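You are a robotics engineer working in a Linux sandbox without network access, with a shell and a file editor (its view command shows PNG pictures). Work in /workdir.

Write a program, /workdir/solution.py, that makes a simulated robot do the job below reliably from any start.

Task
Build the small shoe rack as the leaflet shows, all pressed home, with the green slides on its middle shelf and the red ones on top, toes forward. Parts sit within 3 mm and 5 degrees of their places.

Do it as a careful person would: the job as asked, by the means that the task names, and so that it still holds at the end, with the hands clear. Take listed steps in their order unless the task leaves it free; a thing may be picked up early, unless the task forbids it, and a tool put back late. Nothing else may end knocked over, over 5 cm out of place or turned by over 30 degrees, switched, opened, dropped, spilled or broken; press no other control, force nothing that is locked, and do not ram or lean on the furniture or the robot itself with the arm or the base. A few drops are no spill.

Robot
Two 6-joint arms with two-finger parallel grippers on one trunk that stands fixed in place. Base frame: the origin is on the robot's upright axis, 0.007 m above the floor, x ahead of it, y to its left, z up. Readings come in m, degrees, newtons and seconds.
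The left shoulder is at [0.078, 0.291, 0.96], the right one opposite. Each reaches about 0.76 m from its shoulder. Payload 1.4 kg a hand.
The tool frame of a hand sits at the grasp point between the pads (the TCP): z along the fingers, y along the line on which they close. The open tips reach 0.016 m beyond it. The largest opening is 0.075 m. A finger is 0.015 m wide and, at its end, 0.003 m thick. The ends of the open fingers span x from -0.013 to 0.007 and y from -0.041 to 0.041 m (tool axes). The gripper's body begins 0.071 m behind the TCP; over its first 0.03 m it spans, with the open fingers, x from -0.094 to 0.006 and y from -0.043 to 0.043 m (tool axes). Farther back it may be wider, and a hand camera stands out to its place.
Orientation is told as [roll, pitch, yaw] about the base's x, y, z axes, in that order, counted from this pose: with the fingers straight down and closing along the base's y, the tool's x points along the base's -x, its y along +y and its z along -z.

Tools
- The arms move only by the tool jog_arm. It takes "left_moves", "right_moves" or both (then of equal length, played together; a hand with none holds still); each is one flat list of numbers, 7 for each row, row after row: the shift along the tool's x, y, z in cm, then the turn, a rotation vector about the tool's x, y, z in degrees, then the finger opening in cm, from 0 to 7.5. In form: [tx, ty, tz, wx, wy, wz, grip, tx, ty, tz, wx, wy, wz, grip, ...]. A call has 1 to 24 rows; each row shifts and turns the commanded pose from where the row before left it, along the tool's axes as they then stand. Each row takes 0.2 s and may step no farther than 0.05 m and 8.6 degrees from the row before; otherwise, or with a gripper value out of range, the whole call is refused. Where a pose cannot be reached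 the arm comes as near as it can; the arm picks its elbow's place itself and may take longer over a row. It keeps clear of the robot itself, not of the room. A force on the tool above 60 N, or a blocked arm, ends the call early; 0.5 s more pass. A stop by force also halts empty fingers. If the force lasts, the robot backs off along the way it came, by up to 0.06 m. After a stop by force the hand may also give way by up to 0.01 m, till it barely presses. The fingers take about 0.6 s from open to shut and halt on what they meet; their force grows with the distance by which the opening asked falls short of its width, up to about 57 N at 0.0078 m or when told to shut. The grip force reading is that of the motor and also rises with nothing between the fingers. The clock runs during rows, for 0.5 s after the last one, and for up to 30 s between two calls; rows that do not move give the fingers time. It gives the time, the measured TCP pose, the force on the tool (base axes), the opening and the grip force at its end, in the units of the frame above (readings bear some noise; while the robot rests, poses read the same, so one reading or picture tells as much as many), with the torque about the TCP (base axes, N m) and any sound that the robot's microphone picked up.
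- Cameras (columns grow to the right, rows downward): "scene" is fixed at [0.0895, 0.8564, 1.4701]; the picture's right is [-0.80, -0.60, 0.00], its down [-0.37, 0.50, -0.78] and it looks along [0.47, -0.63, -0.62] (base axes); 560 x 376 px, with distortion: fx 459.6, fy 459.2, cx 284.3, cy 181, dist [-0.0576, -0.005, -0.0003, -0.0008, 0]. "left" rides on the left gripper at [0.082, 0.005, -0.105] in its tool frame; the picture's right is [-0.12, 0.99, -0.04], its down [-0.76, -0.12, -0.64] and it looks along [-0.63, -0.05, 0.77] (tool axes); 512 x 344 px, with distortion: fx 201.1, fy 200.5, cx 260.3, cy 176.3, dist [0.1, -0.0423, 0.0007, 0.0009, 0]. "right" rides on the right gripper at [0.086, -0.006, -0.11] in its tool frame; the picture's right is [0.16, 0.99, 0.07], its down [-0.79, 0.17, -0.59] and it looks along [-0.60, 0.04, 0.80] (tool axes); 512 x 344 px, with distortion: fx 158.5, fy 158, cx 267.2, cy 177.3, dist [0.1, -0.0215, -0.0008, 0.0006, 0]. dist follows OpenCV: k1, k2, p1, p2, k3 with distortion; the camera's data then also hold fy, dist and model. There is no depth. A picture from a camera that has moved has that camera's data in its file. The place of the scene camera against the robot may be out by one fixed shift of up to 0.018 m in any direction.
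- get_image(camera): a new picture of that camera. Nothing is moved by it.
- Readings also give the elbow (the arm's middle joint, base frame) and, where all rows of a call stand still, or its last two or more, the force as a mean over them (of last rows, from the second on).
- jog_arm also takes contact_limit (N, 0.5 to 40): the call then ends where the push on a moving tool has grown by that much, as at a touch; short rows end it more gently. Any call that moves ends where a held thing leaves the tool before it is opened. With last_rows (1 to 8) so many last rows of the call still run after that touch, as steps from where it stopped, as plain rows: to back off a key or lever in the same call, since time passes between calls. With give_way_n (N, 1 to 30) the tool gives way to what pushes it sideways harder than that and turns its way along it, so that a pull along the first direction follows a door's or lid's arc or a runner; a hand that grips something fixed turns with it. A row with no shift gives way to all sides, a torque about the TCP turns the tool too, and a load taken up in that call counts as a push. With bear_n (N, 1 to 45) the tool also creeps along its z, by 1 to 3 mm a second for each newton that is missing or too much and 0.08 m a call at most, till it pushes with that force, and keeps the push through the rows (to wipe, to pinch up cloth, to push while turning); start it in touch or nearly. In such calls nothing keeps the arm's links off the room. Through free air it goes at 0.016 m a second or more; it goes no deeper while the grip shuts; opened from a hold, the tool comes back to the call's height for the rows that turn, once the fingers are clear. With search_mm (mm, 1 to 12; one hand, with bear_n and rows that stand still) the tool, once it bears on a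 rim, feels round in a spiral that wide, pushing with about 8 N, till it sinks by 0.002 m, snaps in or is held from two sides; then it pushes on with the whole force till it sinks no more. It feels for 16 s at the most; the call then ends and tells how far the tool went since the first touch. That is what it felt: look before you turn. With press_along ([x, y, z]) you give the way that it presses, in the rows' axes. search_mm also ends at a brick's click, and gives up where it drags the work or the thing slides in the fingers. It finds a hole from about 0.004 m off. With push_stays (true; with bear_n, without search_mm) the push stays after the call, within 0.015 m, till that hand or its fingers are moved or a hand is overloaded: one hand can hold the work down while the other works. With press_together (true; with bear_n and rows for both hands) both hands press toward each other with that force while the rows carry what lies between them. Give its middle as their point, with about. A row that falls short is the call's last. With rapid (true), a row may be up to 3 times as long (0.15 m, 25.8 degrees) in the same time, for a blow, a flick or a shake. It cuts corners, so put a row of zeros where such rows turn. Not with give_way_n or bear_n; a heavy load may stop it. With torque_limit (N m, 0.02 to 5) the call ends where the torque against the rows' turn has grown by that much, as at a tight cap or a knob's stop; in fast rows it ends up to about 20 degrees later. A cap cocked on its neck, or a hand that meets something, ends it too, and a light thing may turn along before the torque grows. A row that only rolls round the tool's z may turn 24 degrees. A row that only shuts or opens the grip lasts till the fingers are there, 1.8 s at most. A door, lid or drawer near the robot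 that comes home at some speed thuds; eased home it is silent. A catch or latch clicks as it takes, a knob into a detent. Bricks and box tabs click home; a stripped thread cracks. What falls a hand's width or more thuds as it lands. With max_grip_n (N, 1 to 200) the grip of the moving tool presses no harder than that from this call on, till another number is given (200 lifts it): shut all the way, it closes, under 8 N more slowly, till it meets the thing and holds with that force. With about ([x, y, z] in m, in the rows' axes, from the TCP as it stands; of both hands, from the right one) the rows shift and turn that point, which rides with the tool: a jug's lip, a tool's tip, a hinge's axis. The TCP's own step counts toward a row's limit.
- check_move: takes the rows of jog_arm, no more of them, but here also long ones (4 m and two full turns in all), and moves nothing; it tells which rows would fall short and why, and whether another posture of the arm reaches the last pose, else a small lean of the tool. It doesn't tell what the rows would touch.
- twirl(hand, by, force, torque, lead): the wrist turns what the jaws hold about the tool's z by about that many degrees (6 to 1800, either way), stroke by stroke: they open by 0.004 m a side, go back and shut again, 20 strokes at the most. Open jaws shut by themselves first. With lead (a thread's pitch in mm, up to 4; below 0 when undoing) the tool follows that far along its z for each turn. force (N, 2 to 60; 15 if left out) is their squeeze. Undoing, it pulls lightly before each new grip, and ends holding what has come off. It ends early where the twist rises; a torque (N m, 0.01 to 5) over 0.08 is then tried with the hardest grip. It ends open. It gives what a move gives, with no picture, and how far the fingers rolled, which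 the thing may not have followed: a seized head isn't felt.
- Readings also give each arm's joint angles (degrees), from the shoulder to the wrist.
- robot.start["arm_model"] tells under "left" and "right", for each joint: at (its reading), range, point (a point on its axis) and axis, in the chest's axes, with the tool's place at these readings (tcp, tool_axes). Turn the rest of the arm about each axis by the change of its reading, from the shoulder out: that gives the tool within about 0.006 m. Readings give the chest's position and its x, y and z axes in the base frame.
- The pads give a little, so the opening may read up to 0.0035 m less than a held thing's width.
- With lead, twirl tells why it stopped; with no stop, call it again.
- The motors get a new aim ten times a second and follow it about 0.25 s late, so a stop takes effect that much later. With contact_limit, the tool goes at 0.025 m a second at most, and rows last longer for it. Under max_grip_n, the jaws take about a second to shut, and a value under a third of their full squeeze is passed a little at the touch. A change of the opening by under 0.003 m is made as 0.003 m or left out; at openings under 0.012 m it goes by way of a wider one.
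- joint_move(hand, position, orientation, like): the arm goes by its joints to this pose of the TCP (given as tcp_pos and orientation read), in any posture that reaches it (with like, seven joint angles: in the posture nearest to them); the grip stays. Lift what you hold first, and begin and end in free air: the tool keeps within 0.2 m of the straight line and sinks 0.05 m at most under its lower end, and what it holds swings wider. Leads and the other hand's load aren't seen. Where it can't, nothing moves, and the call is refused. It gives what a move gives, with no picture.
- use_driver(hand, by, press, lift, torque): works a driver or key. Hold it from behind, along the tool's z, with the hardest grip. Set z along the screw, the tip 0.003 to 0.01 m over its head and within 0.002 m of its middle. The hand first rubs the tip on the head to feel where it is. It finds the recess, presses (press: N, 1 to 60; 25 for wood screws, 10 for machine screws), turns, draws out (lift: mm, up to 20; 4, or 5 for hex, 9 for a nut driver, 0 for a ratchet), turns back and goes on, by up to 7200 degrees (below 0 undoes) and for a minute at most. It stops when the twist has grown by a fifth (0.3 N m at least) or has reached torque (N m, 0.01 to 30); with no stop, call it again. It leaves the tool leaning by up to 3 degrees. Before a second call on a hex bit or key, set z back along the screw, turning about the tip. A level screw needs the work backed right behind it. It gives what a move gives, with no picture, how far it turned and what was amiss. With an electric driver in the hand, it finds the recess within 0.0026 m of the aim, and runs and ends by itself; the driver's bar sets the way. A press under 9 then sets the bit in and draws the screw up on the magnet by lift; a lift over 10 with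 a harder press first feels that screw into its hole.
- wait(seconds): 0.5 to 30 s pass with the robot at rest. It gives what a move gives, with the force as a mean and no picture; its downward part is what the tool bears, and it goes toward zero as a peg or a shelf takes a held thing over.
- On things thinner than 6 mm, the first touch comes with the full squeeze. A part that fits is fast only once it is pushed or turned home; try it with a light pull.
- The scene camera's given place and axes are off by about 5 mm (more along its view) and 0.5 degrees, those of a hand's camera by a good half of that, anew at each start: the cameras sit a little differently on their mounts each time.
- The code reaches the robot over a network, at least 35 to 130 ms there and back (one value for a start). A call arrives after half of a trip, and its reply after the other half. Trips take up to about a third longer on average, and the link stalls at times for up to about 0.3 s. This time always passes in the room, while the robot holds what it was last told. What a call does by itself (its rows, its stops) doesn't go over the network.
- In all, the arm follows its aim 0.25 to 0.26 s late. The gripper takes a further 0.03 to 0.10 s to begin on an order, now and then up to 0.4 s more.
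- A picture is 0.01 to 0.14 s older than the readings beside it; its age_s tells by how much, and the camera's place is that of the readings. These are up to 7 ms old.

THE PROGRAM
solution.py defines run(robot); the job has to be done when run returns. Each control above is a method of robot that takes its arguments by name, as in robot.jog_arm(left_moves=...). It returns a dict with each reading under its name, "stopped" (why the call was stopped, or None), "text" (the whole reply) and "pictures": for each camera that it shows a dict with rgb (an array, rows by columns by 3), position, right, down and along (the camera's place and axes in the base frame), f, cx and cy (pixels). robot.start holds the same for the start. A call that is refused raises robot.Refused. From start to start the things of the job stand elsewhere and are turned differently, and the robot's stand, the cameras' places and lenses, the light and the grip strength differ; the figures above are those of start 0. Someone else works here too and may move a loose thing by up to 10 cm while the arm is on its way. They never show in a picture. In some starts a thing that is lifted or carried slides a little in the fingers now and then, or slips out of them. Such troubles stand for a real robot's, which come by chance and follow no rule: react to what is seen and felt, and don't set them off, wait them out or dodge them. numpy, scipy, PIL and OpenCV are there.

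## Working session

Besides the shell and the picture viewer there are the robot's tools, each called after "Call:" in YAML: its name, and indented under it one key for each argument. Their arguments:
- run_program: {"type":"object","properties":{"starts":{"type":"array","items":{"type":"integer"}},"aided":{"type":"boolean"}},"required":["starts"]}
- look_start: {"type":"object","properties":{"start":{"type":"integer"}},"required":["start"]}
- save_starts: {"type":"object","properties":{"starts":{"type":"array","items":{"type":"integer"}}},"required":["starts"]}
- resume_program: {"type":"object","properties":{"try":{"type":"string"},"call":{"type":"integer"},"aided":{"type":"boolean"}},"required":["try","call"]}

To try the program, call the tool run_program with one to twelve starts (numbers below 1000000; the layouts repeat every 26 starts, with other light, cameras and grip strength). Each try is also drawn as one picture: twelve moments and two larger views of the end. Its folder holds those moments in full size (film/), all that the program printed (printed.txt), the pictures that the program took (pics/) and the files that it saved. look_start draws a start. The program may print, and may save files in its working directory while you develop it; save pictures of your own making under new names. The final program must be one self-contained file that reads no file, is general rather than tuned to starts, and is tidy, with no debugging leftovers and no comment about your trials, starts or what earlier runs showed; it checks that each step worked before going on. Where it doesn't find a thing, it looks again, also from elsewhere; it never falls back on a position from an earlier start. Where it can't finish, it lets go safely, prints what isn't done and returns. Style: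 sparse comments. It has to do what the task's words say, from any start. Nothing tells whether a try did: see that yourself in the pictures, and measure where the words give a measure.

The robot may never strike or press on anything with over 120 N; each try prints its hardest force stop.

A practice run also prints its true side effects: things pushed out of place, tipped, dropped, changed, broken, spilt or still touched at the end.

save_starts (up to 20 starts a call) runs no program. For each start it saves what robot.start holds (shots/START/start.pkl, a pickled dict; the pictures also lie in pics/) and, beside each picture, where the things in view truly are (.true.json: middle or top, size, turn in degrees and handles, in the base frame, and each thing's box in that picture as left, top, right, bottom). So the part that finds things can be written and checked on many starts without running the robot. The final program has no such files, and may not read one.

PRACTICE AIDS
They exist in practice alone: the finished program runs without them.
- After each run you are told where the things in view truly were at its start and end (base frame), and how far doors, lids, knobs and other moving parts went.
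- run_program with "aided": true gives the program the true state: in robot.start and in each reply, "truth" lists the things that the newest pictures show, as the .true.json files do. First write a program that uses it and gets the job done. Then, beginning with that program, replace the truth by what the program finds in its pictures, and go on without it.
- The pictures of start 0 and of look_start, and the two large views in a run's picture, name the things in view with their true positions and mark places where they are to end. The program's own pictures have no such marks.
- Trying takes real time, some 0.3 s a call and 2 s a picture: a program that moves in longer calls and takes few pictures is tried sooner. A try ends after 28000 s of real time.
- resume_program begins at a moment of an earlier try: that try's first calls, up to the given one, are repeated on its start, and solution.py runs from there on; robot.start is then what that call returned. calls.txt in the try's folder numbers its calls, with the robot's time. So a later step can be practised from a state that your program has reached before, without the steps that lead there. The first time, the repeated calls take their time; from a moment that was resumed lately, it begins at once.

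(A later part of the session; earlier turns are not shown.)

```bash
cd /workdir && grep -n "log(" solution.py; grep -n "#" solution.py; ls runs | tail -15; wc -l src/*.py; cat ps.py
```

```text
1042:    logs = np.log(sample(view.soft, uv) + 5)
1364:        self.image = np.log(view.soft + 10) @ np.float32([[3, 0, 0], [-3, -3, 1], [0, 3, 0]])
10:# ---------------------------------------------------------------- poses
130:# ---------------------------------------------------------------- arm geometry
201:# ---------------------------------------------------------------- shapes, at their nominal size
325:# A finger's sections along the tool's z: where its back edge lies and how thick it is at its front.
385:# ---------------------------------------------------------------- pictures
527:        # Two further unknowns: how far blur moves every edge, and how much of a thin wall counts to the top.
559:# ---------------------------------------------------------------- where everything is
620:    # -- the filter
668:    # -- poses, for the estimate or for a stack X of states
781:    # -- what stands in the way
860:    # -- looking
920:        if shape is SLIDE and 0.3 < max(fit.share for fit in fits) < 0.75:  # the groove round a sole may pass for its lower edge
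928:            # Slots and tubes repeat, so a fit that is off by one of them meets many edges, too.
1096:# ---------------------------------------------------------------- moving the arms
1465:# ---------------------------------------------------------------- finding things
1467:# Places to look round from (for the left hand, mirrored for the right): x, y, z, heading, tilt.
1499:                risky = n > 2 and world.ground is None and LOOKOUTS[n][1] > outmost + 0.08  # a wall may stand beyond the things
1734:# ---------------------------------------------------------------- choosing grips and places
1739:# How far to the side the fingers may come down: a slide's soft, round strap makes way for them.
1785:        self.whim = 0.0  # chance's part in a choice, so that what has failed isn't tried for ever
1833:        if bearing_on is not None:  # a tube that lies back between the fingers can't be seen going in
2002:# ---------------------------------------------------------------- the job
2004:SPRING_BACK = 0.0008  # of a slide, towards its heel, when its strap is let go
2255:                if not arms.snaps:  # what has snapped in must be let go, or the hand would lift the rack
2269:            tubes.reverse()  # the block is emptied from the side where the next shelf lies
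067_start67
067_start68
067_start69
067_start70
067_start71
068_start276
068_start277
068_start278
068_start279
068_start280
068_start281
068_start282
068_start283
068_start284
068_start285
   255 src/arms.py
   175 src/cam.py
   106 src/devhooks.py
   270 src/eyes.py
   115 src/hunt.py
   386 src/job.py
   198 src/kin.py
   268 src/plan.py
   184 src/shapes.py
   537 src/world.py
  2494 total
"""ps.py run t0 t1 [cams] [cols]: the program's pictures between two times"""
import sys,glob,cv2,numpy as np
d='runs/'+sys.argv[1];a,b=map(float,sys.argv[2:4]);cams=sys.argv[4] if len(sys.argv)>4 else 'left right scene';c=int(sys.argv[5]) if len(sys.argv)>5 else 5
G=[(int(l.split()[0]),float(l.split()[1])) for l in open(d+'/calls.txt') if 'get_image' in l]
F=[f for f in sorted(glob.glob(d+'/pics/*.png'),key=lambda f:int(f.split('/')[-1].split('_')[0])) if '/000_' not in f]
print(len(G),len(F));ims=[];W=1600//c
for (n,t),f in zip(G,F):
    cam=f.split('_')[-1][:-4]
    if a<=t<=b and cam in cams:
        im=cv2.imread(f);im=cv2.resize(im if cam=='scene' else im[::-1,::-1],(W,W*344//512),interpolation=cv2.INTER_AREA)
        cv2.putText(im,'%d %ds %s'%(n,t,cam[0]),(3,14),0,.5,(0,255,255),1);ims.append(im)
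ims+=[ims[0]*0]*(-len(ims)%c)
cv2.imwrite('v/a.png',np.vstack([np.hstack(ims[i:i+c]) for i in range(0,len(ims),c)]))
```

```bash
cd /workdir && cat src/job.py
```

```text
# ---------------------------------------------------------------- the job

SPRING_BACK = 0.0008  # of a slide, towards its heel, when its strap is let go


class Landings:
    """Learns from missed landings how the arm drifts as it sinks, and where a hole that is known so roughly may yet be."""

    def __init__(self, rng, doubt):
        self.holes, self.odds = rng.normal(0, doubt, (300, 2)), np.ones(300)
        self.spot = self.aim = np.zeros(2)
        self.drifts = [np.zeros(2)]

    def chance(self, spot):
        return np.exp(-(length(self.holes - spot[..., None, :]) / 0.0011) ** 2)

    def missed(self, start, end):
        self.drifts.append(np.clip(0.7 * (end - start), -0.002, 0.002))
        self.odds *= 1 - 0.85 * self.chance(start + self.drifts[-1])
        self.spot = self.holes[np.argmax(self.chance(self.holes) @ self.odds)]
        self.aim = self.spot - np.sum(self.drifts, 0) / (len(self.drifts) - 0.7)


class Job:
    def __init__(self, robot):
        self.world = World(robot.start)
        self.arms = Arms(robot, self.world)
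        self.eyes = Eyes(robot, self.world, self.arms)
        self.planner = Planner(self.world)
        self.failures, self.block_pulled = 0, False

    def take(self, hand, thing, grip):
        """Closes the hand on a thing."""
        world, arms = self.world, self.arms
        company = [world.block, thing] if thing.parent is world.block else [thing]
        cameras = [hand] + [other for other in SIDE if other == thing.parent] + ["scene"]
        planned = world.place(thing) @ grip.T
        arms.opening[hand] = grip.opening
        arms.travel(hand, arms.standoff(hand, planned, 0.05))
        for distance, stride in ((0.035, 0.015), (0, 0.008)):
            self.eyes.confirm(cameras, company)
            if gap(planned, world.place(thing) @ grip.T)[0] > 0.02 or thing in world.fallen() and world.overlaps(thing):
                raise Trouble(f"the {thing.name} has moved")
            arms.opening[hand], T = self.planner.entry(hand, thing, grip)
            arms.glide(hand, backed(world.place(thing) @ T, distance), stride)
        self.eyes.look(cameras, company)
        log("grip miss", pd(inv(world.place(thing) @ T) @ world.hand(hand)), "nudge", mm(gap(T, grip.T)[0]), mm(arms.opening[hand]))
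        if gap(world.place(thing) @ T, world.hand(hand))[0] > 0.002:
            arms.glide(hand, world.place(thing) @ T, 0.004)
        arms.grip(hand, 0, 25 if thing.shape is SLIDE else 200)
        log("width", world.width[hand], grip.width)
        if not {SLIDE: 0.5, SHELF: 0.75, TUBE: 0.95}[thing.shape] * grip.width - 0.002 < world.width[hand] < 1.1 * grip.width + 0.002:
            world.attach(thing, None if thing.parent is world.block else thing.parent)
            raise Trouble(f"the fingers missed the {thing.name}")
        thing.girth = max(grip.width, world.width[hand])
        world.attach(thing, hand)
        world.loosen(thing, spread([0.5, 2 + 1000 * gap(T, grip.T)[0], 0.5], [2, 0.5, 2]), world.hand(hand))
        world.assume(lambda X: untwist(world.relative(thing, hand, X) @ grip.T)[:, 1::2], spread(0.4, 0.7)[1::2])

    def make_room(self, tube):
        """Draws the emptied block a little off the rack, for a tube that has fallen between the two."""
        world, arms, block = self.world, self.arms, self.world.block
        pull = shift(y=-0.035 * np.sign(world.relative(world.shelves[0], block)[1, 3]))
        hand, T = self.planner.hook(apply(world.relative(tube, block), TUBE.middle * world.size), pull)
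        arms.park(OTHER[hand])
        arms.opening[hand] = 0
        arms.travel(hand, arms.standoff(hand, world.place(block) @ T, 0.04, UP))
        for height in (0.015, 0):
            self.eyes.confirm([hand, "scene"], [block])
            arms.glide(hand, shift(z=height) @ world.place(block) @ T, 0.008)
        self.block_pulled = True
        arms.glide(hand, world.place(block) @ pull @ T, 0.004)
        block.T = block.T @ pull
        world.stir(block, 8, 6)
        arms.back_off(hand, 0.04, UP)
        self.eyes.review()

    def fetch(self, things, goal):
        choice = self.planner.pick(things, goal)
        if choice is None:
            if self.block_pulled or not self.world.wedged(things[0]):
                raise Trouble(f"no hand can take the {things[0].name}")
            return self.make_room(things[0])
        hand, thing, grip = choice
        self.arms.park(OTHER[hand])
        self.take(hand, thing, grip)
        self.arms.back_off(hand, 0.04, UP)

    def carrying(self, hand, place):
        """The hand's pose at which what it holds has this place."""
        return place @ inv(self.world.relative(self.world.held(hand), hand))

    def carry(self, hand, place, height):
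        """Takes what the hand holds to some height over a place; ends early, telling False, if it slides in the fingers."""
        world, thing = self.world, self.world.held(hand)
        held = world.relative(thing, hand)
        if world.roofed(thing):
            raise Trouble(f"the {thing.name} is still under a shelf")

        def steady():
            self.eyes.look([hand] if thing.shape is TUBE else [hand, "scene"], [thing])
            log("slip", pd(world.relative(thing, hand) @ inv(held)))
            far, turn = gap(inv(held), inv(world.relative(thing, hand)))
            return far < 0.008 and turn < 5

        return self.arms.travel(hand, self.arms.standoff(hand, self.carrying(hand, place), height, UP), steady)

    def release(self, hand, parent=None):
        world, thing = self.world, self.world.held(hand)
        self.arms.relax(hand)
        if thing:
            world.attach(thing, parent)
            world.loosen(thing, spread(1.5, 1.5))
        self.arms.grip(hand, min((thing.girth if thing else world.width[hand]) + 0.015, OPEN))
        self.arms.back_off(hand, 0.04)

    def hand_over(self, giver, meeting):
        thing, (place, grip) = self.world.held(giver), meeting
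        if self.carry(giver, place, 0):
            self.take(OTHER[giver], thing, grip)
            self.release(giver)

    def put_down(self, hand, place):
        if self.carry(hand, place, 0.03):
            self.arms.glide(hand, self.carrying(hand, place), 0.01)
            self.release(hand)

    def regrip(self, hand, goal):
        """Works towards a hold that suits the goal; failing that, towards any other hold."""
        thing, meet, lay = self.world.held(hand), (self.planner.meeting, self.hand_over), (self.planner.station, self.put_down)
        for aim, (plan, act) in itertools.product((goal, None), {TUBE: [meet], SHELF: [meet, lay], SLIDE: [lay]}[thing.shape]):
            found = plan(hand, aim)
            if found is not None:
                return act(hand, found)
        raise Trouble(f"the {thing.name} can't be gripped anew")

    def bring(self, things, parent, T):
        """Brings one of the things over pose T in the parent; tells the hand and the pose for the way round it is held."""
        world, planner = self.world, self.planner
        for _ in range(12):
            goal = world.within(parent, T)
            hand = next((hand for hand in SIDE if world.held(hand)), None)
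            if hand is None:
                self.fetch(things, goal)
                continue
            things = [world.held(hand)]
            self.arms.park(OTHER[hand])
            way = planner.delivery(hand, goal)
            if way is None:
                self.regrip(hand, goal)
            elif self.carry(hand, world.within(parent, T @ way), 0.035):
                return hand, T @ way
        raise Trouble(f"no grip suits the {things[0].name}")

    def miss(self, thing, parent, T, spots, X=None):
        """How far the thing's spots lie from where they would at pose T in the parent."""
        return apply(self.world.place(thing, X) - self.world.within(parent, T, X), spots * self.world.size)

    def lower(self, hand, parent, T, spots, depth, play):
        """Sets what the hand holds down at pose T, where its spots go in by depth if they are no farther off than play."""
        world, arms, thing = self.world, self.arms, self.world.held(hand)
        T, landings = shift(z=depth) @ T, Landings(world.rng, 0.0014 if depth else 0)

        def goal(height):
            return self.carrying(hand, shift(*landings.aim, height) @ world.within(parent, T))

        def look():
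            self.eyes.look([hand, OTHER[hand]], [parent, thing])
            miss = self.miss(thing, parent, T, spots)
            log("seen", *mm(miss), arms.force[hand], "aim", mm(landings.aim))
            return miss[:, :2], miss[:, 2]

        def arrived():
            if depth:
                return arms.snaps or heights.max() < -depth * world.size / 2 and length(aside).max() < 0.0035
            borne = arms.force[hand][2] > free + 3
            return heights.mean() < (0.003 if borne else 0.001) and length(aside).max() < play + 0.0003

        for turn in range(4):
            if turn % 2 == 0:
                self.eyes.watch(OTHER[hand], [parent, thing], apply(world.within(parent, T), spots * world.size) + 0.01 * UP)
            self.eyes.confirm([OTHER[hand], hand, "scene"], [parent, thing])
            arms.glide(hand, goal(0.014))
            for n in range(6):
                arms.approach(hand, goal(0.003 if n else 0.006), 0.008 * UP, n > 0)
                if arms.snaps:
                    return
                (aside, heights), free = look(), arms.force[hand][2]
                start, play = aside, play + 0.00005
                if length(aside - landings.aim).max() > play and heights.max() > -0.002:
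                    continue
                for _ in range(3):
                    arms.sink(hand, heights.mean() + 0.001 + depth * (0.33 if heights.max() > -0.002 else 0.8))
                    aside, heights = look()
                    if arrived():
                        return
                    astray = length(aside - landings.spot).max() > (play if heights.max() > -0.002 else 0.0035)
                    if astray or arms.force[hand][2] > free + 7:
                        break
                landings.missed(start.mean(0), aside.mean(0))
                log("landed beside")
                if thing.shape is TUBE and arms.force[hand][2] > free + 2.5:
                    world.assume(lambda X: self.miss(thing, parent, T, spots, X)[..., 2], [0.0012])
                if arms.force[hand][2] > free + 7:
                    break
            arms.glide(hand, shift(z=0.02 - heights.min()) @ world.hand(hand), 0.008)
        raise Trouble(f"the {thing.name} didn't get to its place")

    def insert(self, hand, parent, T, foot):
        """Presses the held tube into its socket. Without a snap, it is drawn out to show its foot and tried once more."""
        world, arms, tube = self.world, self.arms, self.world.held(hand)
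        for again in (False, True):
            self.lower(hand, parent, T, foot, SOCKET_DEPTH, 0.001)
            arms.press({hand: world.hand(hand)[:3, 3]}, 19)
            world.stir(parent.root(), 1.5, 0.5)
            if arms.snaps:
                return
            self.eyes.look([OTHER[hand], hand], [parent, tube])
            log("after pressing", mm(self.miss(tube, parent, T, foot)))
            if again and length(self.miss(tube, parent, T, foot)[0, :2]) < 0.0035:
                return
            arms.back_off(hand, 0.035, UP)
        raise Trouble("the tube isn't in its socket")

    def push(self, thing, spots):
        """Presses a part home with the shut fingers, a hand on each spot."""
        world, arms = self.world, self.arms
        pushes = self.planner.pushes(thing, apply(world.place(thing), spots * world.size))
        for hand in SIDE:
            self.arms.park(hand)
        for hand, T, _ in pushes:
            log("push", hand, 180 - tilt_of(T), _)
            arms.opening[hand] = 0
            arms.travel(hand, arms.standoff(hand, world.place(thing) @ T, 0.03, UP))
            self.eyes.confirm([hand, "scene"], [thing])
            arms.glide(hand, shift(z=0.014) @ world.place(thing) @ T)
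            for again in (False, True, True):
                over = shift(z=0.005) @ world.place(thing) @ T
                if not again or gap(over, world.hand(hand))[0] > 0.002:
                    arms.approach(hand, over, 0.008 * UP, again)
                    self.eyes.look([hand], [thing])
            log("push miss", pd(inv(shift(z=0.005) @ world.place(thing) @ T) @ world.hand(hand)))
            arms.sink(hand, (world.hand(hand) - world.place(thing) @ T)[2, 3])
        arms.press({hand: apply(world.hand(hand), contact) for hand, _, contact in pushes}, 19 if len(spots) > 1 else 24)
        world.stir(thing.root(), 1.5, 0.5)
        for hand, _, _ in pushes:
            arms.back_off(hand, 0.03, UP)

    def fit(self, things, parent, home, spots, tops):
        """Puts one of the things at pose home, where it enters at its spots, and presses on its tops till it snaps in."""
        world, arms = self.world, self.arms
        thing = next((thing for thing in things if thing.parent is parent), None)
        if thing is None:
            hand, T = self.bring(things, parent, home)
            thing, spots = world.held(hand), apply(inv(T) @ home, spots)
            try:
                if thing.shape is TUBE:
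                    self.insert(hand, parent, T, spots)
                else:
                    self.lower(hand, parent, T, spots, UNDER_SOCKET_DEPTH, 0.0008)
            except Trouble:
                if not arms.snaps:  # what has snapped in must be let go, or the hand would lift the rack
                    raise
            world.put(thing, parent, home, spread([0.3, 0.3, 1.5], 0.3 if arms.snaps else 1))
            self.release(hand)
        if not arms.snaps:
            self.push(thing, tops)
        if not arms.snaps:
            raise Trouble(f"the {thing.name} didn't snap in")
        world.put(thing, parent, home, spread(0.3, 0.15))
        thing.done = True

    def set_tube(self, shelf, corner):
        tubes = [tube for tube in self.world.tubes if not tube.done]
        if self.world.relative(self.world.shelves[1], self.world.block)[0, 3] > 0:
            tubes.reverse()  # the block is emptied from the side where the next shelf lies
        self.fit(tubes, shelf, self.world.facing(shelf) @ shift(*corner - SOCKET_DEPTH * UP), 0 * UP[None], TUBE_LENGTH * UP[None])

    def set_shelf(self, shelf, below):
        self.fit([shelf], below, self.world.facing(below) @ shift(z=STOREY), CORNERS - SHELF_HEIGHT * UP, HUBS)

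    def berth(self, shelf, side):
        """A slide's place on a shelf, with its toe towards the robot."""
        return self.world.facing(shelf) @ pose(rz(-90), (side * SLIDE_AT, 0, 0))

    def lies_at(self, slide, shelf, home, play):
        self.eyes.confirm([*SIDE, "scene"], [shelf, slide])
        off = untwist(inv(home) @ self.world.relative(slide, shelf))
        log("slide off", pd(twist(off)))
        return length(off[:2]) < play and abs(off[2]) < 0.004 and length(off[3:]) < np.radians(3.5)

    def set_slide(self, colour, shelf, side):
        world, home = self.world, self.berth(shelf, side)
        slides = [slide for slide in world.slides if slide.colour == colour and not slide.done]
        hand = self.bring(slides, shelf, home)[0]
        slide = world.held(hand)
        self.lower(hand, shelf, home @ shift(SPRING_BACK), SLIDE_SPOTS, 0, 0.0011)
        self.release(hand, shelf)
        world.assume(lambda X: untwist(inv(home) @ world.relative(slide, shelf, X))[:, 2:5], spread(0.4, 0.5)[2:5])
        slide.done = self.lies_at(slide, shelf, home, 0.0019 + 0.00013 * self.failures)
        if not slide.done:
            raise Trouble(f"the {slide.name} lies off its place")

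    def check_slide(self, colour, shelf, side):
        """Sets a slide anew if it hasn't stayed in its place."""
        world, home = self.world, self.berth(shelf, side)
        for slide in world.slides:
            if slide.done and gap(home, world.relative(slide, shelf))[0] < SLIDE_AT:
                slide.done = False
                world.stir(slide, 1, 1)
                self.eyes.watch("left", [shelf, slide], apply(world.place(slide), SLIDE_SPOTS))
                slide.done = self.lies_at(slide, shelf, home, 0.0026)
                if slide.done:
                    return
        self.set_slide(colour, shelf, side)

    def steps(self):
        world, checks = self.world, []
        blue, cream, pink = world.shelves

        def reach(spot):
            return min(length(apply(world.place(blue) @ world.facing(blue), spot) - arm_base(hand)) for hand in SIDE)

        for below, above, colour in ((blue, cream, "green"), (cream, pink, "red")):
            for corner in sorted(CORNERS, key=lambda corner: (-corner[1], -reach(corner))):
                yield f"a tube on the {below.name}", self.set_tube, (below, corner)
            yield from checks
            yield f"the {above.name}", self.set_shelf, (above, below)
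            sides = sorted((1, -1), key=lambda side: -reach([side * SLIDE_AT, 0, 0]))
            for side in sides:
                yield f"a {colour} slide", self.set_slide, (colour, above, side)
            checks = [(f"the check of a {colour} slide", self.check_slide, (colour, above, side)) for side in sides]
        yield from checks

    def draw_back(self):
        """Takes the hands out into free air; one that is shut without a proper hold opens first."""
        world, arms, report = self.world, self.arms, self.arms.stopped or ""
        for hand in SIDE:
            thing = world.held(hand)
            if thing and (world.width[hand] < 0.003 or f"({hand} hand): the held thing left" in report):
                thing.parent = thing.T = None
            with contextlib.suppress(Trouble):
                if world.held(hand) or arms.opening[hand]:
                    arms.back_off(hand, 0, UP if thing else None)
                else:
                    self.release(hand)

    def attempt(self, step, *arguments):
        self.arms.snaps = 0
        for self.failures in range(7):
            self.planner.whim = max(self.failures - 1, 0) / 2
            try:
                return step(*arguments)
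            except (Trouble, np.linalg.LinAlgError):
                log("TROUBLE", sys.exc_info()[1])
                self.draw_back()
                self.eyes.review()
        step(*arguments)

    def let_go(self):
        self.draw_back()
        for hand in SIDE:
            for _ in range(3):
                place = self.world.held(hand) and self.planner.station(hand, None)
                with contextlib.suppress(Trouble):
                    if place is not None:
                        self.put_down(hand, place)
            with contextlib.suppress(Trouble):
                if not self.world.held(hand):
                    self.arms.park(hand)


def run(robot):
    job, left = Job(robot), ["the whole rack"]
    try:
        job.eyes.survey()
        steps = list(job.steps())
        for n, (_, step, arguments) in enumerate(steps):
            left = [name for name, _, _ in steps[n:]]
            job.attempt(step, *arguments)
    except Exception as trouble:
        print(f"Stopped because {trouble}. Not done: {', '.join(left)}.")
    finally:
        job.let_go()
```

```bash
cd /workdir && python ps.py 068_start281 660 800 "left right" 6; awk '$2>=660 && $2<=730' runs/068_start281/calls.txt | cut -c1-220
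```

```text
735 735
516 661.0 s jog_arm
517 663.2 s jog_arm
518 666.0 s jog_arm
519 668.8 s jog_arm
520 668.9 s get_image
521 668.9 s get_image
522 671.0 s jog_arm
523 671.0 s get_image
524 671.1 s get_image
525 673.5 s jog_arm
526 673.5 s get_image
527 673.6 s get_image
528 675.2 s jog_arm
529 676.7 s jog_arm
530 677.9 s jog_arm
531 679.1 s jog_arm
532 680.7 s jog_arm
533 682.9 s jog_arm
534 685.2 s jog_arm
535 685.3 s get_image
536 685.3 s get_image
537 685.4 s get_image
538 688.5 s jog_arm
539 692.0 s jog_arm
540 692.1 s get_image
541 692.1 s get_image
542 692.2 s get_image
543 695.5 s jog_arm
544 698.1 s jog_arm
545 698.1 s get_image
546 698.2 s get_image
547 698.2 s get_image
548 699.0 s get_image
549 699.1 s get_image
550 699.1 s get_image
551 702.2 s jog_arm
552 702.3 s get_image
553 702.3 s get_image
554 702.4 s get_image
555 703.2 s get_image
556 703.2 s get_image
557 703.3 s get_image
558 718.6 s jog_arm
559 718.7 s get_image
560 723.1 s jog_arm
561 727.0 s jog_arm
562 727.0 s get_image
```

```bash
cd /workdir && cat src/eyes.py
```

```text
# ---------------------------------------------------------------- finding things

# Places to look round from (for the left hand, mirrored for the right): x, y, z, heading, tilt.
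LOOKOUTS = [(0.36, 0.37, 1.05, -8, 24), (0.40, 0.17, 1.08, -28, 32), (0.33, 0.20, 1.03, 25, 12), (0.50, 0.30, 1.03, -60, 38),
            (0.24, 0.42, 1.02, 0, 2), (0.54, 0.36, 1.05, 10, 36)]


def lookout(hand, n):
    x, y, z, heading, tilt = LOOKOUTS[n]
    return pose(tool_axes(SIDE[hand] * heading, tilt), (x, SIDE[hand] * y, z))


def lying(thing):
    """How a thing lies on the work."""
    if thing.shape is TUBE:
        return pose(ry(90), (-TUBE_LENGTH / 2, 0, TUBE_RADIUS))
    return shift(z=SHELF_HEIGHT if thing.shape is SHELF else 0.0)


class Eyes:
    def __init__(self, robot, world, arms):
        self.robot, self.world, self.arms = robot, world, arms
        self.gauged, self.missed, self.first_views = {"scene"}, set(), []

    def view(self, camera):
        return self.world.view(camera, self.robot.get_image(camera=camera)["pictures"][camera])

    def tour(self):
        """Pictures of all cameras, with the free hands at one lookout after another."""
        world, arms = self.world, self.arms
        for n in range(len(LOOKOUTS)):
            for hand in SIDE:
                q = world.joints_for(hand, lookout(hand, n))[0]
                outmost = max((SIDE[hand] * world.place(thing)[1, 3] for thing in world.known()), default=1)
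                risky = n > 2 and world.ground is None and LOOKOUTS[n][1] > outmost + 0.08  # a wall may stand beyond the things
                if not risky and not world.held(hand) and arms.room(hand, q, world.obstacles(hand), OPEN) > 0.04:
                    arms.opening[hand] = OPEN
                    with contextlib.suppress(Trouble):
                        arms.travel(hand, lookout(hand, n))
            yield [self.view(camera) for camera in ("scene", *SIDE)]

    def survey(self):
        """Finds all things and, from the shelves' patterns, the errors of arms and cameras."""
        world = self.world
        colours = {camera: {} for camera in world.lens}

        def scan(view):
            self.first_views.append((view, world.q.get(view.camera)))
            for shelf in set(world.shelves) & self.scan(view):
                colours[view.camera][shelf] = np.median(colour_of(view, shelf, shelf.fit), 0)

        for hand in SIDE:
            world.see_fingers(world.lens[hand])
            world.mask_hand(world.lens[hand])
        scan(world.lens["scene"])
        for n, views in enumerate(itertools.chain(self.tour(), self.tour())):
            for view in views:
                scan(view)
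            compared = [seen for seen in colours.values() if len(seen) == 3]
            if n >= 2 and compared and len(world.known()) == len(world.things) and all(colours[hand] for hand in SIDE):
                break
        else:
            missing = {thing.name for thing in world.things if not thing.placed()}
            raise Trouble("not found: " + (", ".join(missing) or "a clear view of the shelves"))
        tone = {shelf: sum(seen[shelf] for seen in compared) for shelf in world.shelves}
        blue = min(tone, key=lambda shelf: tone[shelf] @ [1, -1])
        world.shelves = [blue] + sorted(set(tone) - {blue}, key=lambda shelf: tone[shelf] @ [1, 0.5])
        for shelf, colour in zip(world.shelves, ("blue", "cream", "pink")):
            shelf.name, shelf.colour = colour + " shelf", colour
        world.rest(blue, lying(blue), True)
        world.mark_out()

    def review(self):
        """Looks round till every thing has been seen again, where it was or elsewhere."""
        world, seen, sure, sightings = self.world, set(), set(), []
        loose = {thing for thing in world.things if not thing.done and thing.parent not in (*SIDE, world.block)}
        for thing in world.known():
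            if thing.root() is thing:
                world.stir(thing, 3, 2)
        for views in self.tour():
            for view in views:
                shown = self.scan(view, sure | {thing.root() for thing in sure})
                seen |= shown
                sure |= {thing for thing in shown if world.vagueness(thing) < 0.003}
                sightings.append(Sighting(world, view, world.camera(view.camera)))
            if sure >= loose:
                break
        self.missed = loose - seen
        for slide in (slide for slide in world.slides if slide.placed() and slide.parent is None):
            T = world.place(slide)
            top = world.top(T[:3, 3] + 0.01 * UP)
            if abs(T[2, 3] - top) < 0.006 and tilt_of(T) < 7:
                world.rest(slide, shift(z=(top - world.floor) / world.size), False)
        for tube in world.fallen():
            self.hunt(tube, sightings)

    def hunt(self, tube, sightings):
        """Takes a closer look at where a fallen tube seems to lie, till that place stands the test."""
        world, middle = self.world, np.zeros(3)
        old = [Sighting(world, view, world.camera(view.camera, q=q)) for view, q in self.first_views]
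        for _ in range(5):
            tube.T = None
            T, merit = TubeHunt(world, old, sightings).best()
            spots = apply(T, np.outer([0, 0.5, 1], TUBE_LENGTH * world.size * UP))
            log("hunt", merit, spots[1], tilt_of(T))
            if merit < 0.15:
                return
            world.put(tube, None, T, spread(0.5, 0.5))
            world.loosen(tube, spread([2, 2, 4], 2), pose(T[:3, :3], spots[1]))
            if length(spots[1] - middle) < 0.02:
                return
            middle = spots[1]
            shelf = min(filter(Thing.placed, world.shelves), key=lambda shelf: length(world.place(shelf)[:3, 3] - middle))
            for hand in (hand for hand in SIDE if not world.held(hand)):
                with contextlib.suppress(Trouble):
                    self.watch(hand, [shelf, tube], spots)
                    view = self.view(hand)
                    world.locate(view, shelf)
                    sightings += 2 * [Sighting(world, view, world.camera(hand))]
                    self.arms.park(hand)

    def scan(self, view, sure=()):
        """The things that a picture shows; those that aren't where they were are looked for all over it."""
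        world, seen = self.world, set()
        fits = {shelf: shelf.placed() and world.match(view, shelf) for shelf in world.shelves}
        for shelf in sorted((s for s in fits if fits[s]), key=lambda s: -fits[s].count * fits[s].share ** 4):
            if world.locate(view, shelf):
                seen.add(shelf)
                self.gauged.add(view.camera)
        if view.camera not in self.gauged and any(shelf.placed() for shelf in world.shelves):
            return seen
        for thing in world.things:
            if thing in seen or thing.shape is TUBE and (thing.done or thing.parent in (None, world.block)):
                continue
            found = world.locate(view, thing) if thing.placed() else False
            gone = found is False or not found and thing in self.missed
            if gone and thing.parent not in SIDE and not thing.done and thing not in sure:
                found = thing.shape is not TUBE and world.search(view, thing, self.ways(thing))
            if found:
                seen.add(thing)
        return seen

    def ways(self, thing):
        """How a thing may lie. Once the job has begun, a slide may have fallen on a shelf, or a shelf on something else."""
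        world, heights = self.world, {0.0}
        if thing.shape is SLIDE and world.ground is not None:
            heights |= {SHELF_HEIGHT + n * STOREY * shelf.done for n, shelf in enumerate(world.shelves)}
        if thing in world.shelves[1:] and world.ground is not None:
            heights |= {0.015, 0.03}
        return [shift(z=height) @ lying(thing) for height in sorted(heights)]

    def locate(self, view, thing):
        """As in World; but a fallen tube's outline may be faint, so its even colour has a say, too."""
        world, before = self.world, self.world.snapshot(thing)
        plain = thing in world.fallen() and likeness(world, view, thing)
        found = world.locate(view, thing)
        if plain > 0.35 and not (found and thing.fit.share > 0.72 and likeness(world, view, thing) > plain / 2):
            world.restore(thing, before)
            return True
        return found

    def look(self, cameras, things, wary=False):
        """Takes new pictures and returns the things that they show. If wary, what is held is expected to have slipped."""
        world, seen, denied, sound = self.world, set(), set(), set()
        views = [self.view(camera) for camera in cameras]
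        for thing in world.known():
            if thing.root() is thing:
                world.stir(thing, 0.3, 0.3 if thing.parent in SIDE else 0.15)
        anchors = [shelf for shelf in world.shelves if shelf.parent not in SIDE]
        slipping = [thing for thing in things if wary and thing.parent in SIDE]
        for group in (anchors, [thing for thing in things if thing not in anchors + slipping]):
            for view, thing in itertools.product(views, group):
                found = self.locate(view, thing) if thing.placed() else None
                if found:
                    seen |= {thing, thing.root()}
                    sound.add(view)
                elif found is False:
                    denied.add((view, thing))
            for view, thing in list(denied):
                if view not in sound and view.camera in SIDE and thing in seen and world.regauge(view, thing):
                    denied.remove((view, thing))
                    sound.add(view)
        for thing in things:
            doubted = thing in slipping or any((view, thing) in denied for view in views)
            if doubted and (thing.root() not in seen or thing.parent in SIDE or thing.shape is SLIDE):
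                if self.follow(thing, sorted(views, key=lambda view: (view, thing) not in denied)):
                    seen |= {thing, thing.root()}
            if thing in slipping and thing in seen and thing.shape is TUBE and world.see_foot(views, thing):
                self.follow(thing, views)
        return seen

    def follow(self, thing, views):
        """Looks ever farther round a thing's place, and keeps the place on which the pictures agree best."""
        world, root, held = self.world, thing.root(), thing.parent in SIDE
        before = world.snapshot(root)
        best = 0, before
        trials = [(0, 0, 0), (3, 2, 0), (8, 8, 0)]
        if held:
            trials = [(2, 2.5, 0), (6, 8, 0), (10, 20, 0)] + [(6, 8, swing) for swing in world.swings(thing) if thing.shape is not SHELF]
        for n, (mm, deg, swing) in enumerate(trials):
            root.T = pose(ry(swing)) @ root.T
            world.stir(root, mm, deg)
            fits = [world.locate(view, thing) and thing.fit for view in views]
            merit = 0.85 ** min(n, 3) * sum(0.5 if fit is None else fit and fit.share ** 4 for fit in fits)
            if any(fit and fit.share > 0.8 * bool(swing) for fit in fits) and merit > best[0]:
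                best = merit, world.snapshot(root)
            world.restore(root, before)
            if False not in fits and all(fit.share > 0.8 * held for fit in fits if fit):
                break
        world.restore(root, best[1])
        return best[0] > 0

    def confirm(self, cameras, things):
        seen = self.look(cameras, things, True)
        for thing in things:
            if thing.root() not in seen:
                raise Trouble(f"the {thing.name} isn't seen where it should be")

    def sight(self, camera, poses, thing, focus):
        """Information on a thing's pose about the focus that a camera would get from each of the poses."""
        world, lens = self.world, self.world.lens[camera]
        P = apply(world.place(thing), thing.shape.marks * world.size)
        ray = P - poses[:, None, :3, 3]
        eyes = np.repeat(poses[:, :3, 3], len(P), 0)
        shown = lens.shows(apply(inv(poses), P))[1]
        shown &= ~hidden(eyes, eyes + ray.reshape(-1, 3), *world.screens(camera, [thing])).reshape(shown.shape)
        weight = shown * (lens.f[0] / np.maximum(length(ray), 0.15) / 0.2) ** 2 / len(P)
        if thing.shape is SHELF:
            weight *= np.clip(-3 * unit(ray)[..., 2] - 0.5, 0.02, 1) ** 2
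        weight *= np.clip(5 * shown.mean(1, keepdims=True) - 1.5, 0, 1)
        across = np.eye(3) - unit(ray)[..., None] * unit(ray)[..., None, :]
        J = point_motion(P - focus)
        return np.einsum("pia,np,npij,pjb->nab", J, weight, across, J, optimize=True)

    def insight(self, camera, poses, things, focus):
        """The same for how two things stand to each other; what a thing is fitted to tells about it, too."""
        doubt = 0
        for thing in things:
            info = np.diag(spread(30, 3) ** -2) + self.sight(camera, poses, thing, focus)
            if thing.root() is not thing:
                info += 0.3 * self.sight(camera, poses, thing.root(), focus)
            doubt = doubt + inv(info)
        return inv(doubt)

    def vantage(self, hand, things, spots):
        """A pose from which this hand's camera best helps the others to see how two things meet at the spots."""
        world, focus, n = self.world, spots.mean(0), 4000
        heading, tilt, roll, far = world.rng.uniform([-150, 15, -70, 0.13], [150, 100, 70, 0.45], (n, 4)).T
        axes = tool_axes(heading, tilt) @ rz(roll + 90)
        cameras = pose(axes @ rot(world.rng.normal([0.1, 0, 0], [0.25, 0.35, 0], (n, 3))), focus - far[:, None] * axes[..., 2])
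        poses = cameras @ inv(world.on_hand(hand))
        q, room = world.joints_for(hand, poses)
        keep = np.flatnonzero(room > 8)
        keep = keep[self.arms.room(hand, q[keep], world.obstacles(hand), OPEN) > 0.035][:300]
        if not len(keep):
            return None
        info = self.insight(hand, cameras[keep], things, focus)
        for camera in world.lens:
            info += 0.3 * self.insight(camera, world.camera(camera)[None], things, focus)
        J = point_motion(spots - focus) * [[1], [1], [0.5]]
        error = np.sqrt(np.einsum("pia,nab,pib->n", J, inv(info), J) / len(spots))
        return poses[keep[np.argmin(error * (1 + length(q[keep] - world.q[hand]) / 600))]]

    def watch(self, hand, things, spots):
        vantage = self.vantage(hand, things, spots)
        if vantage is not None:
            self.arms.opening[hand] = OPEN
            self.arms.travel(hand, vantage)
```

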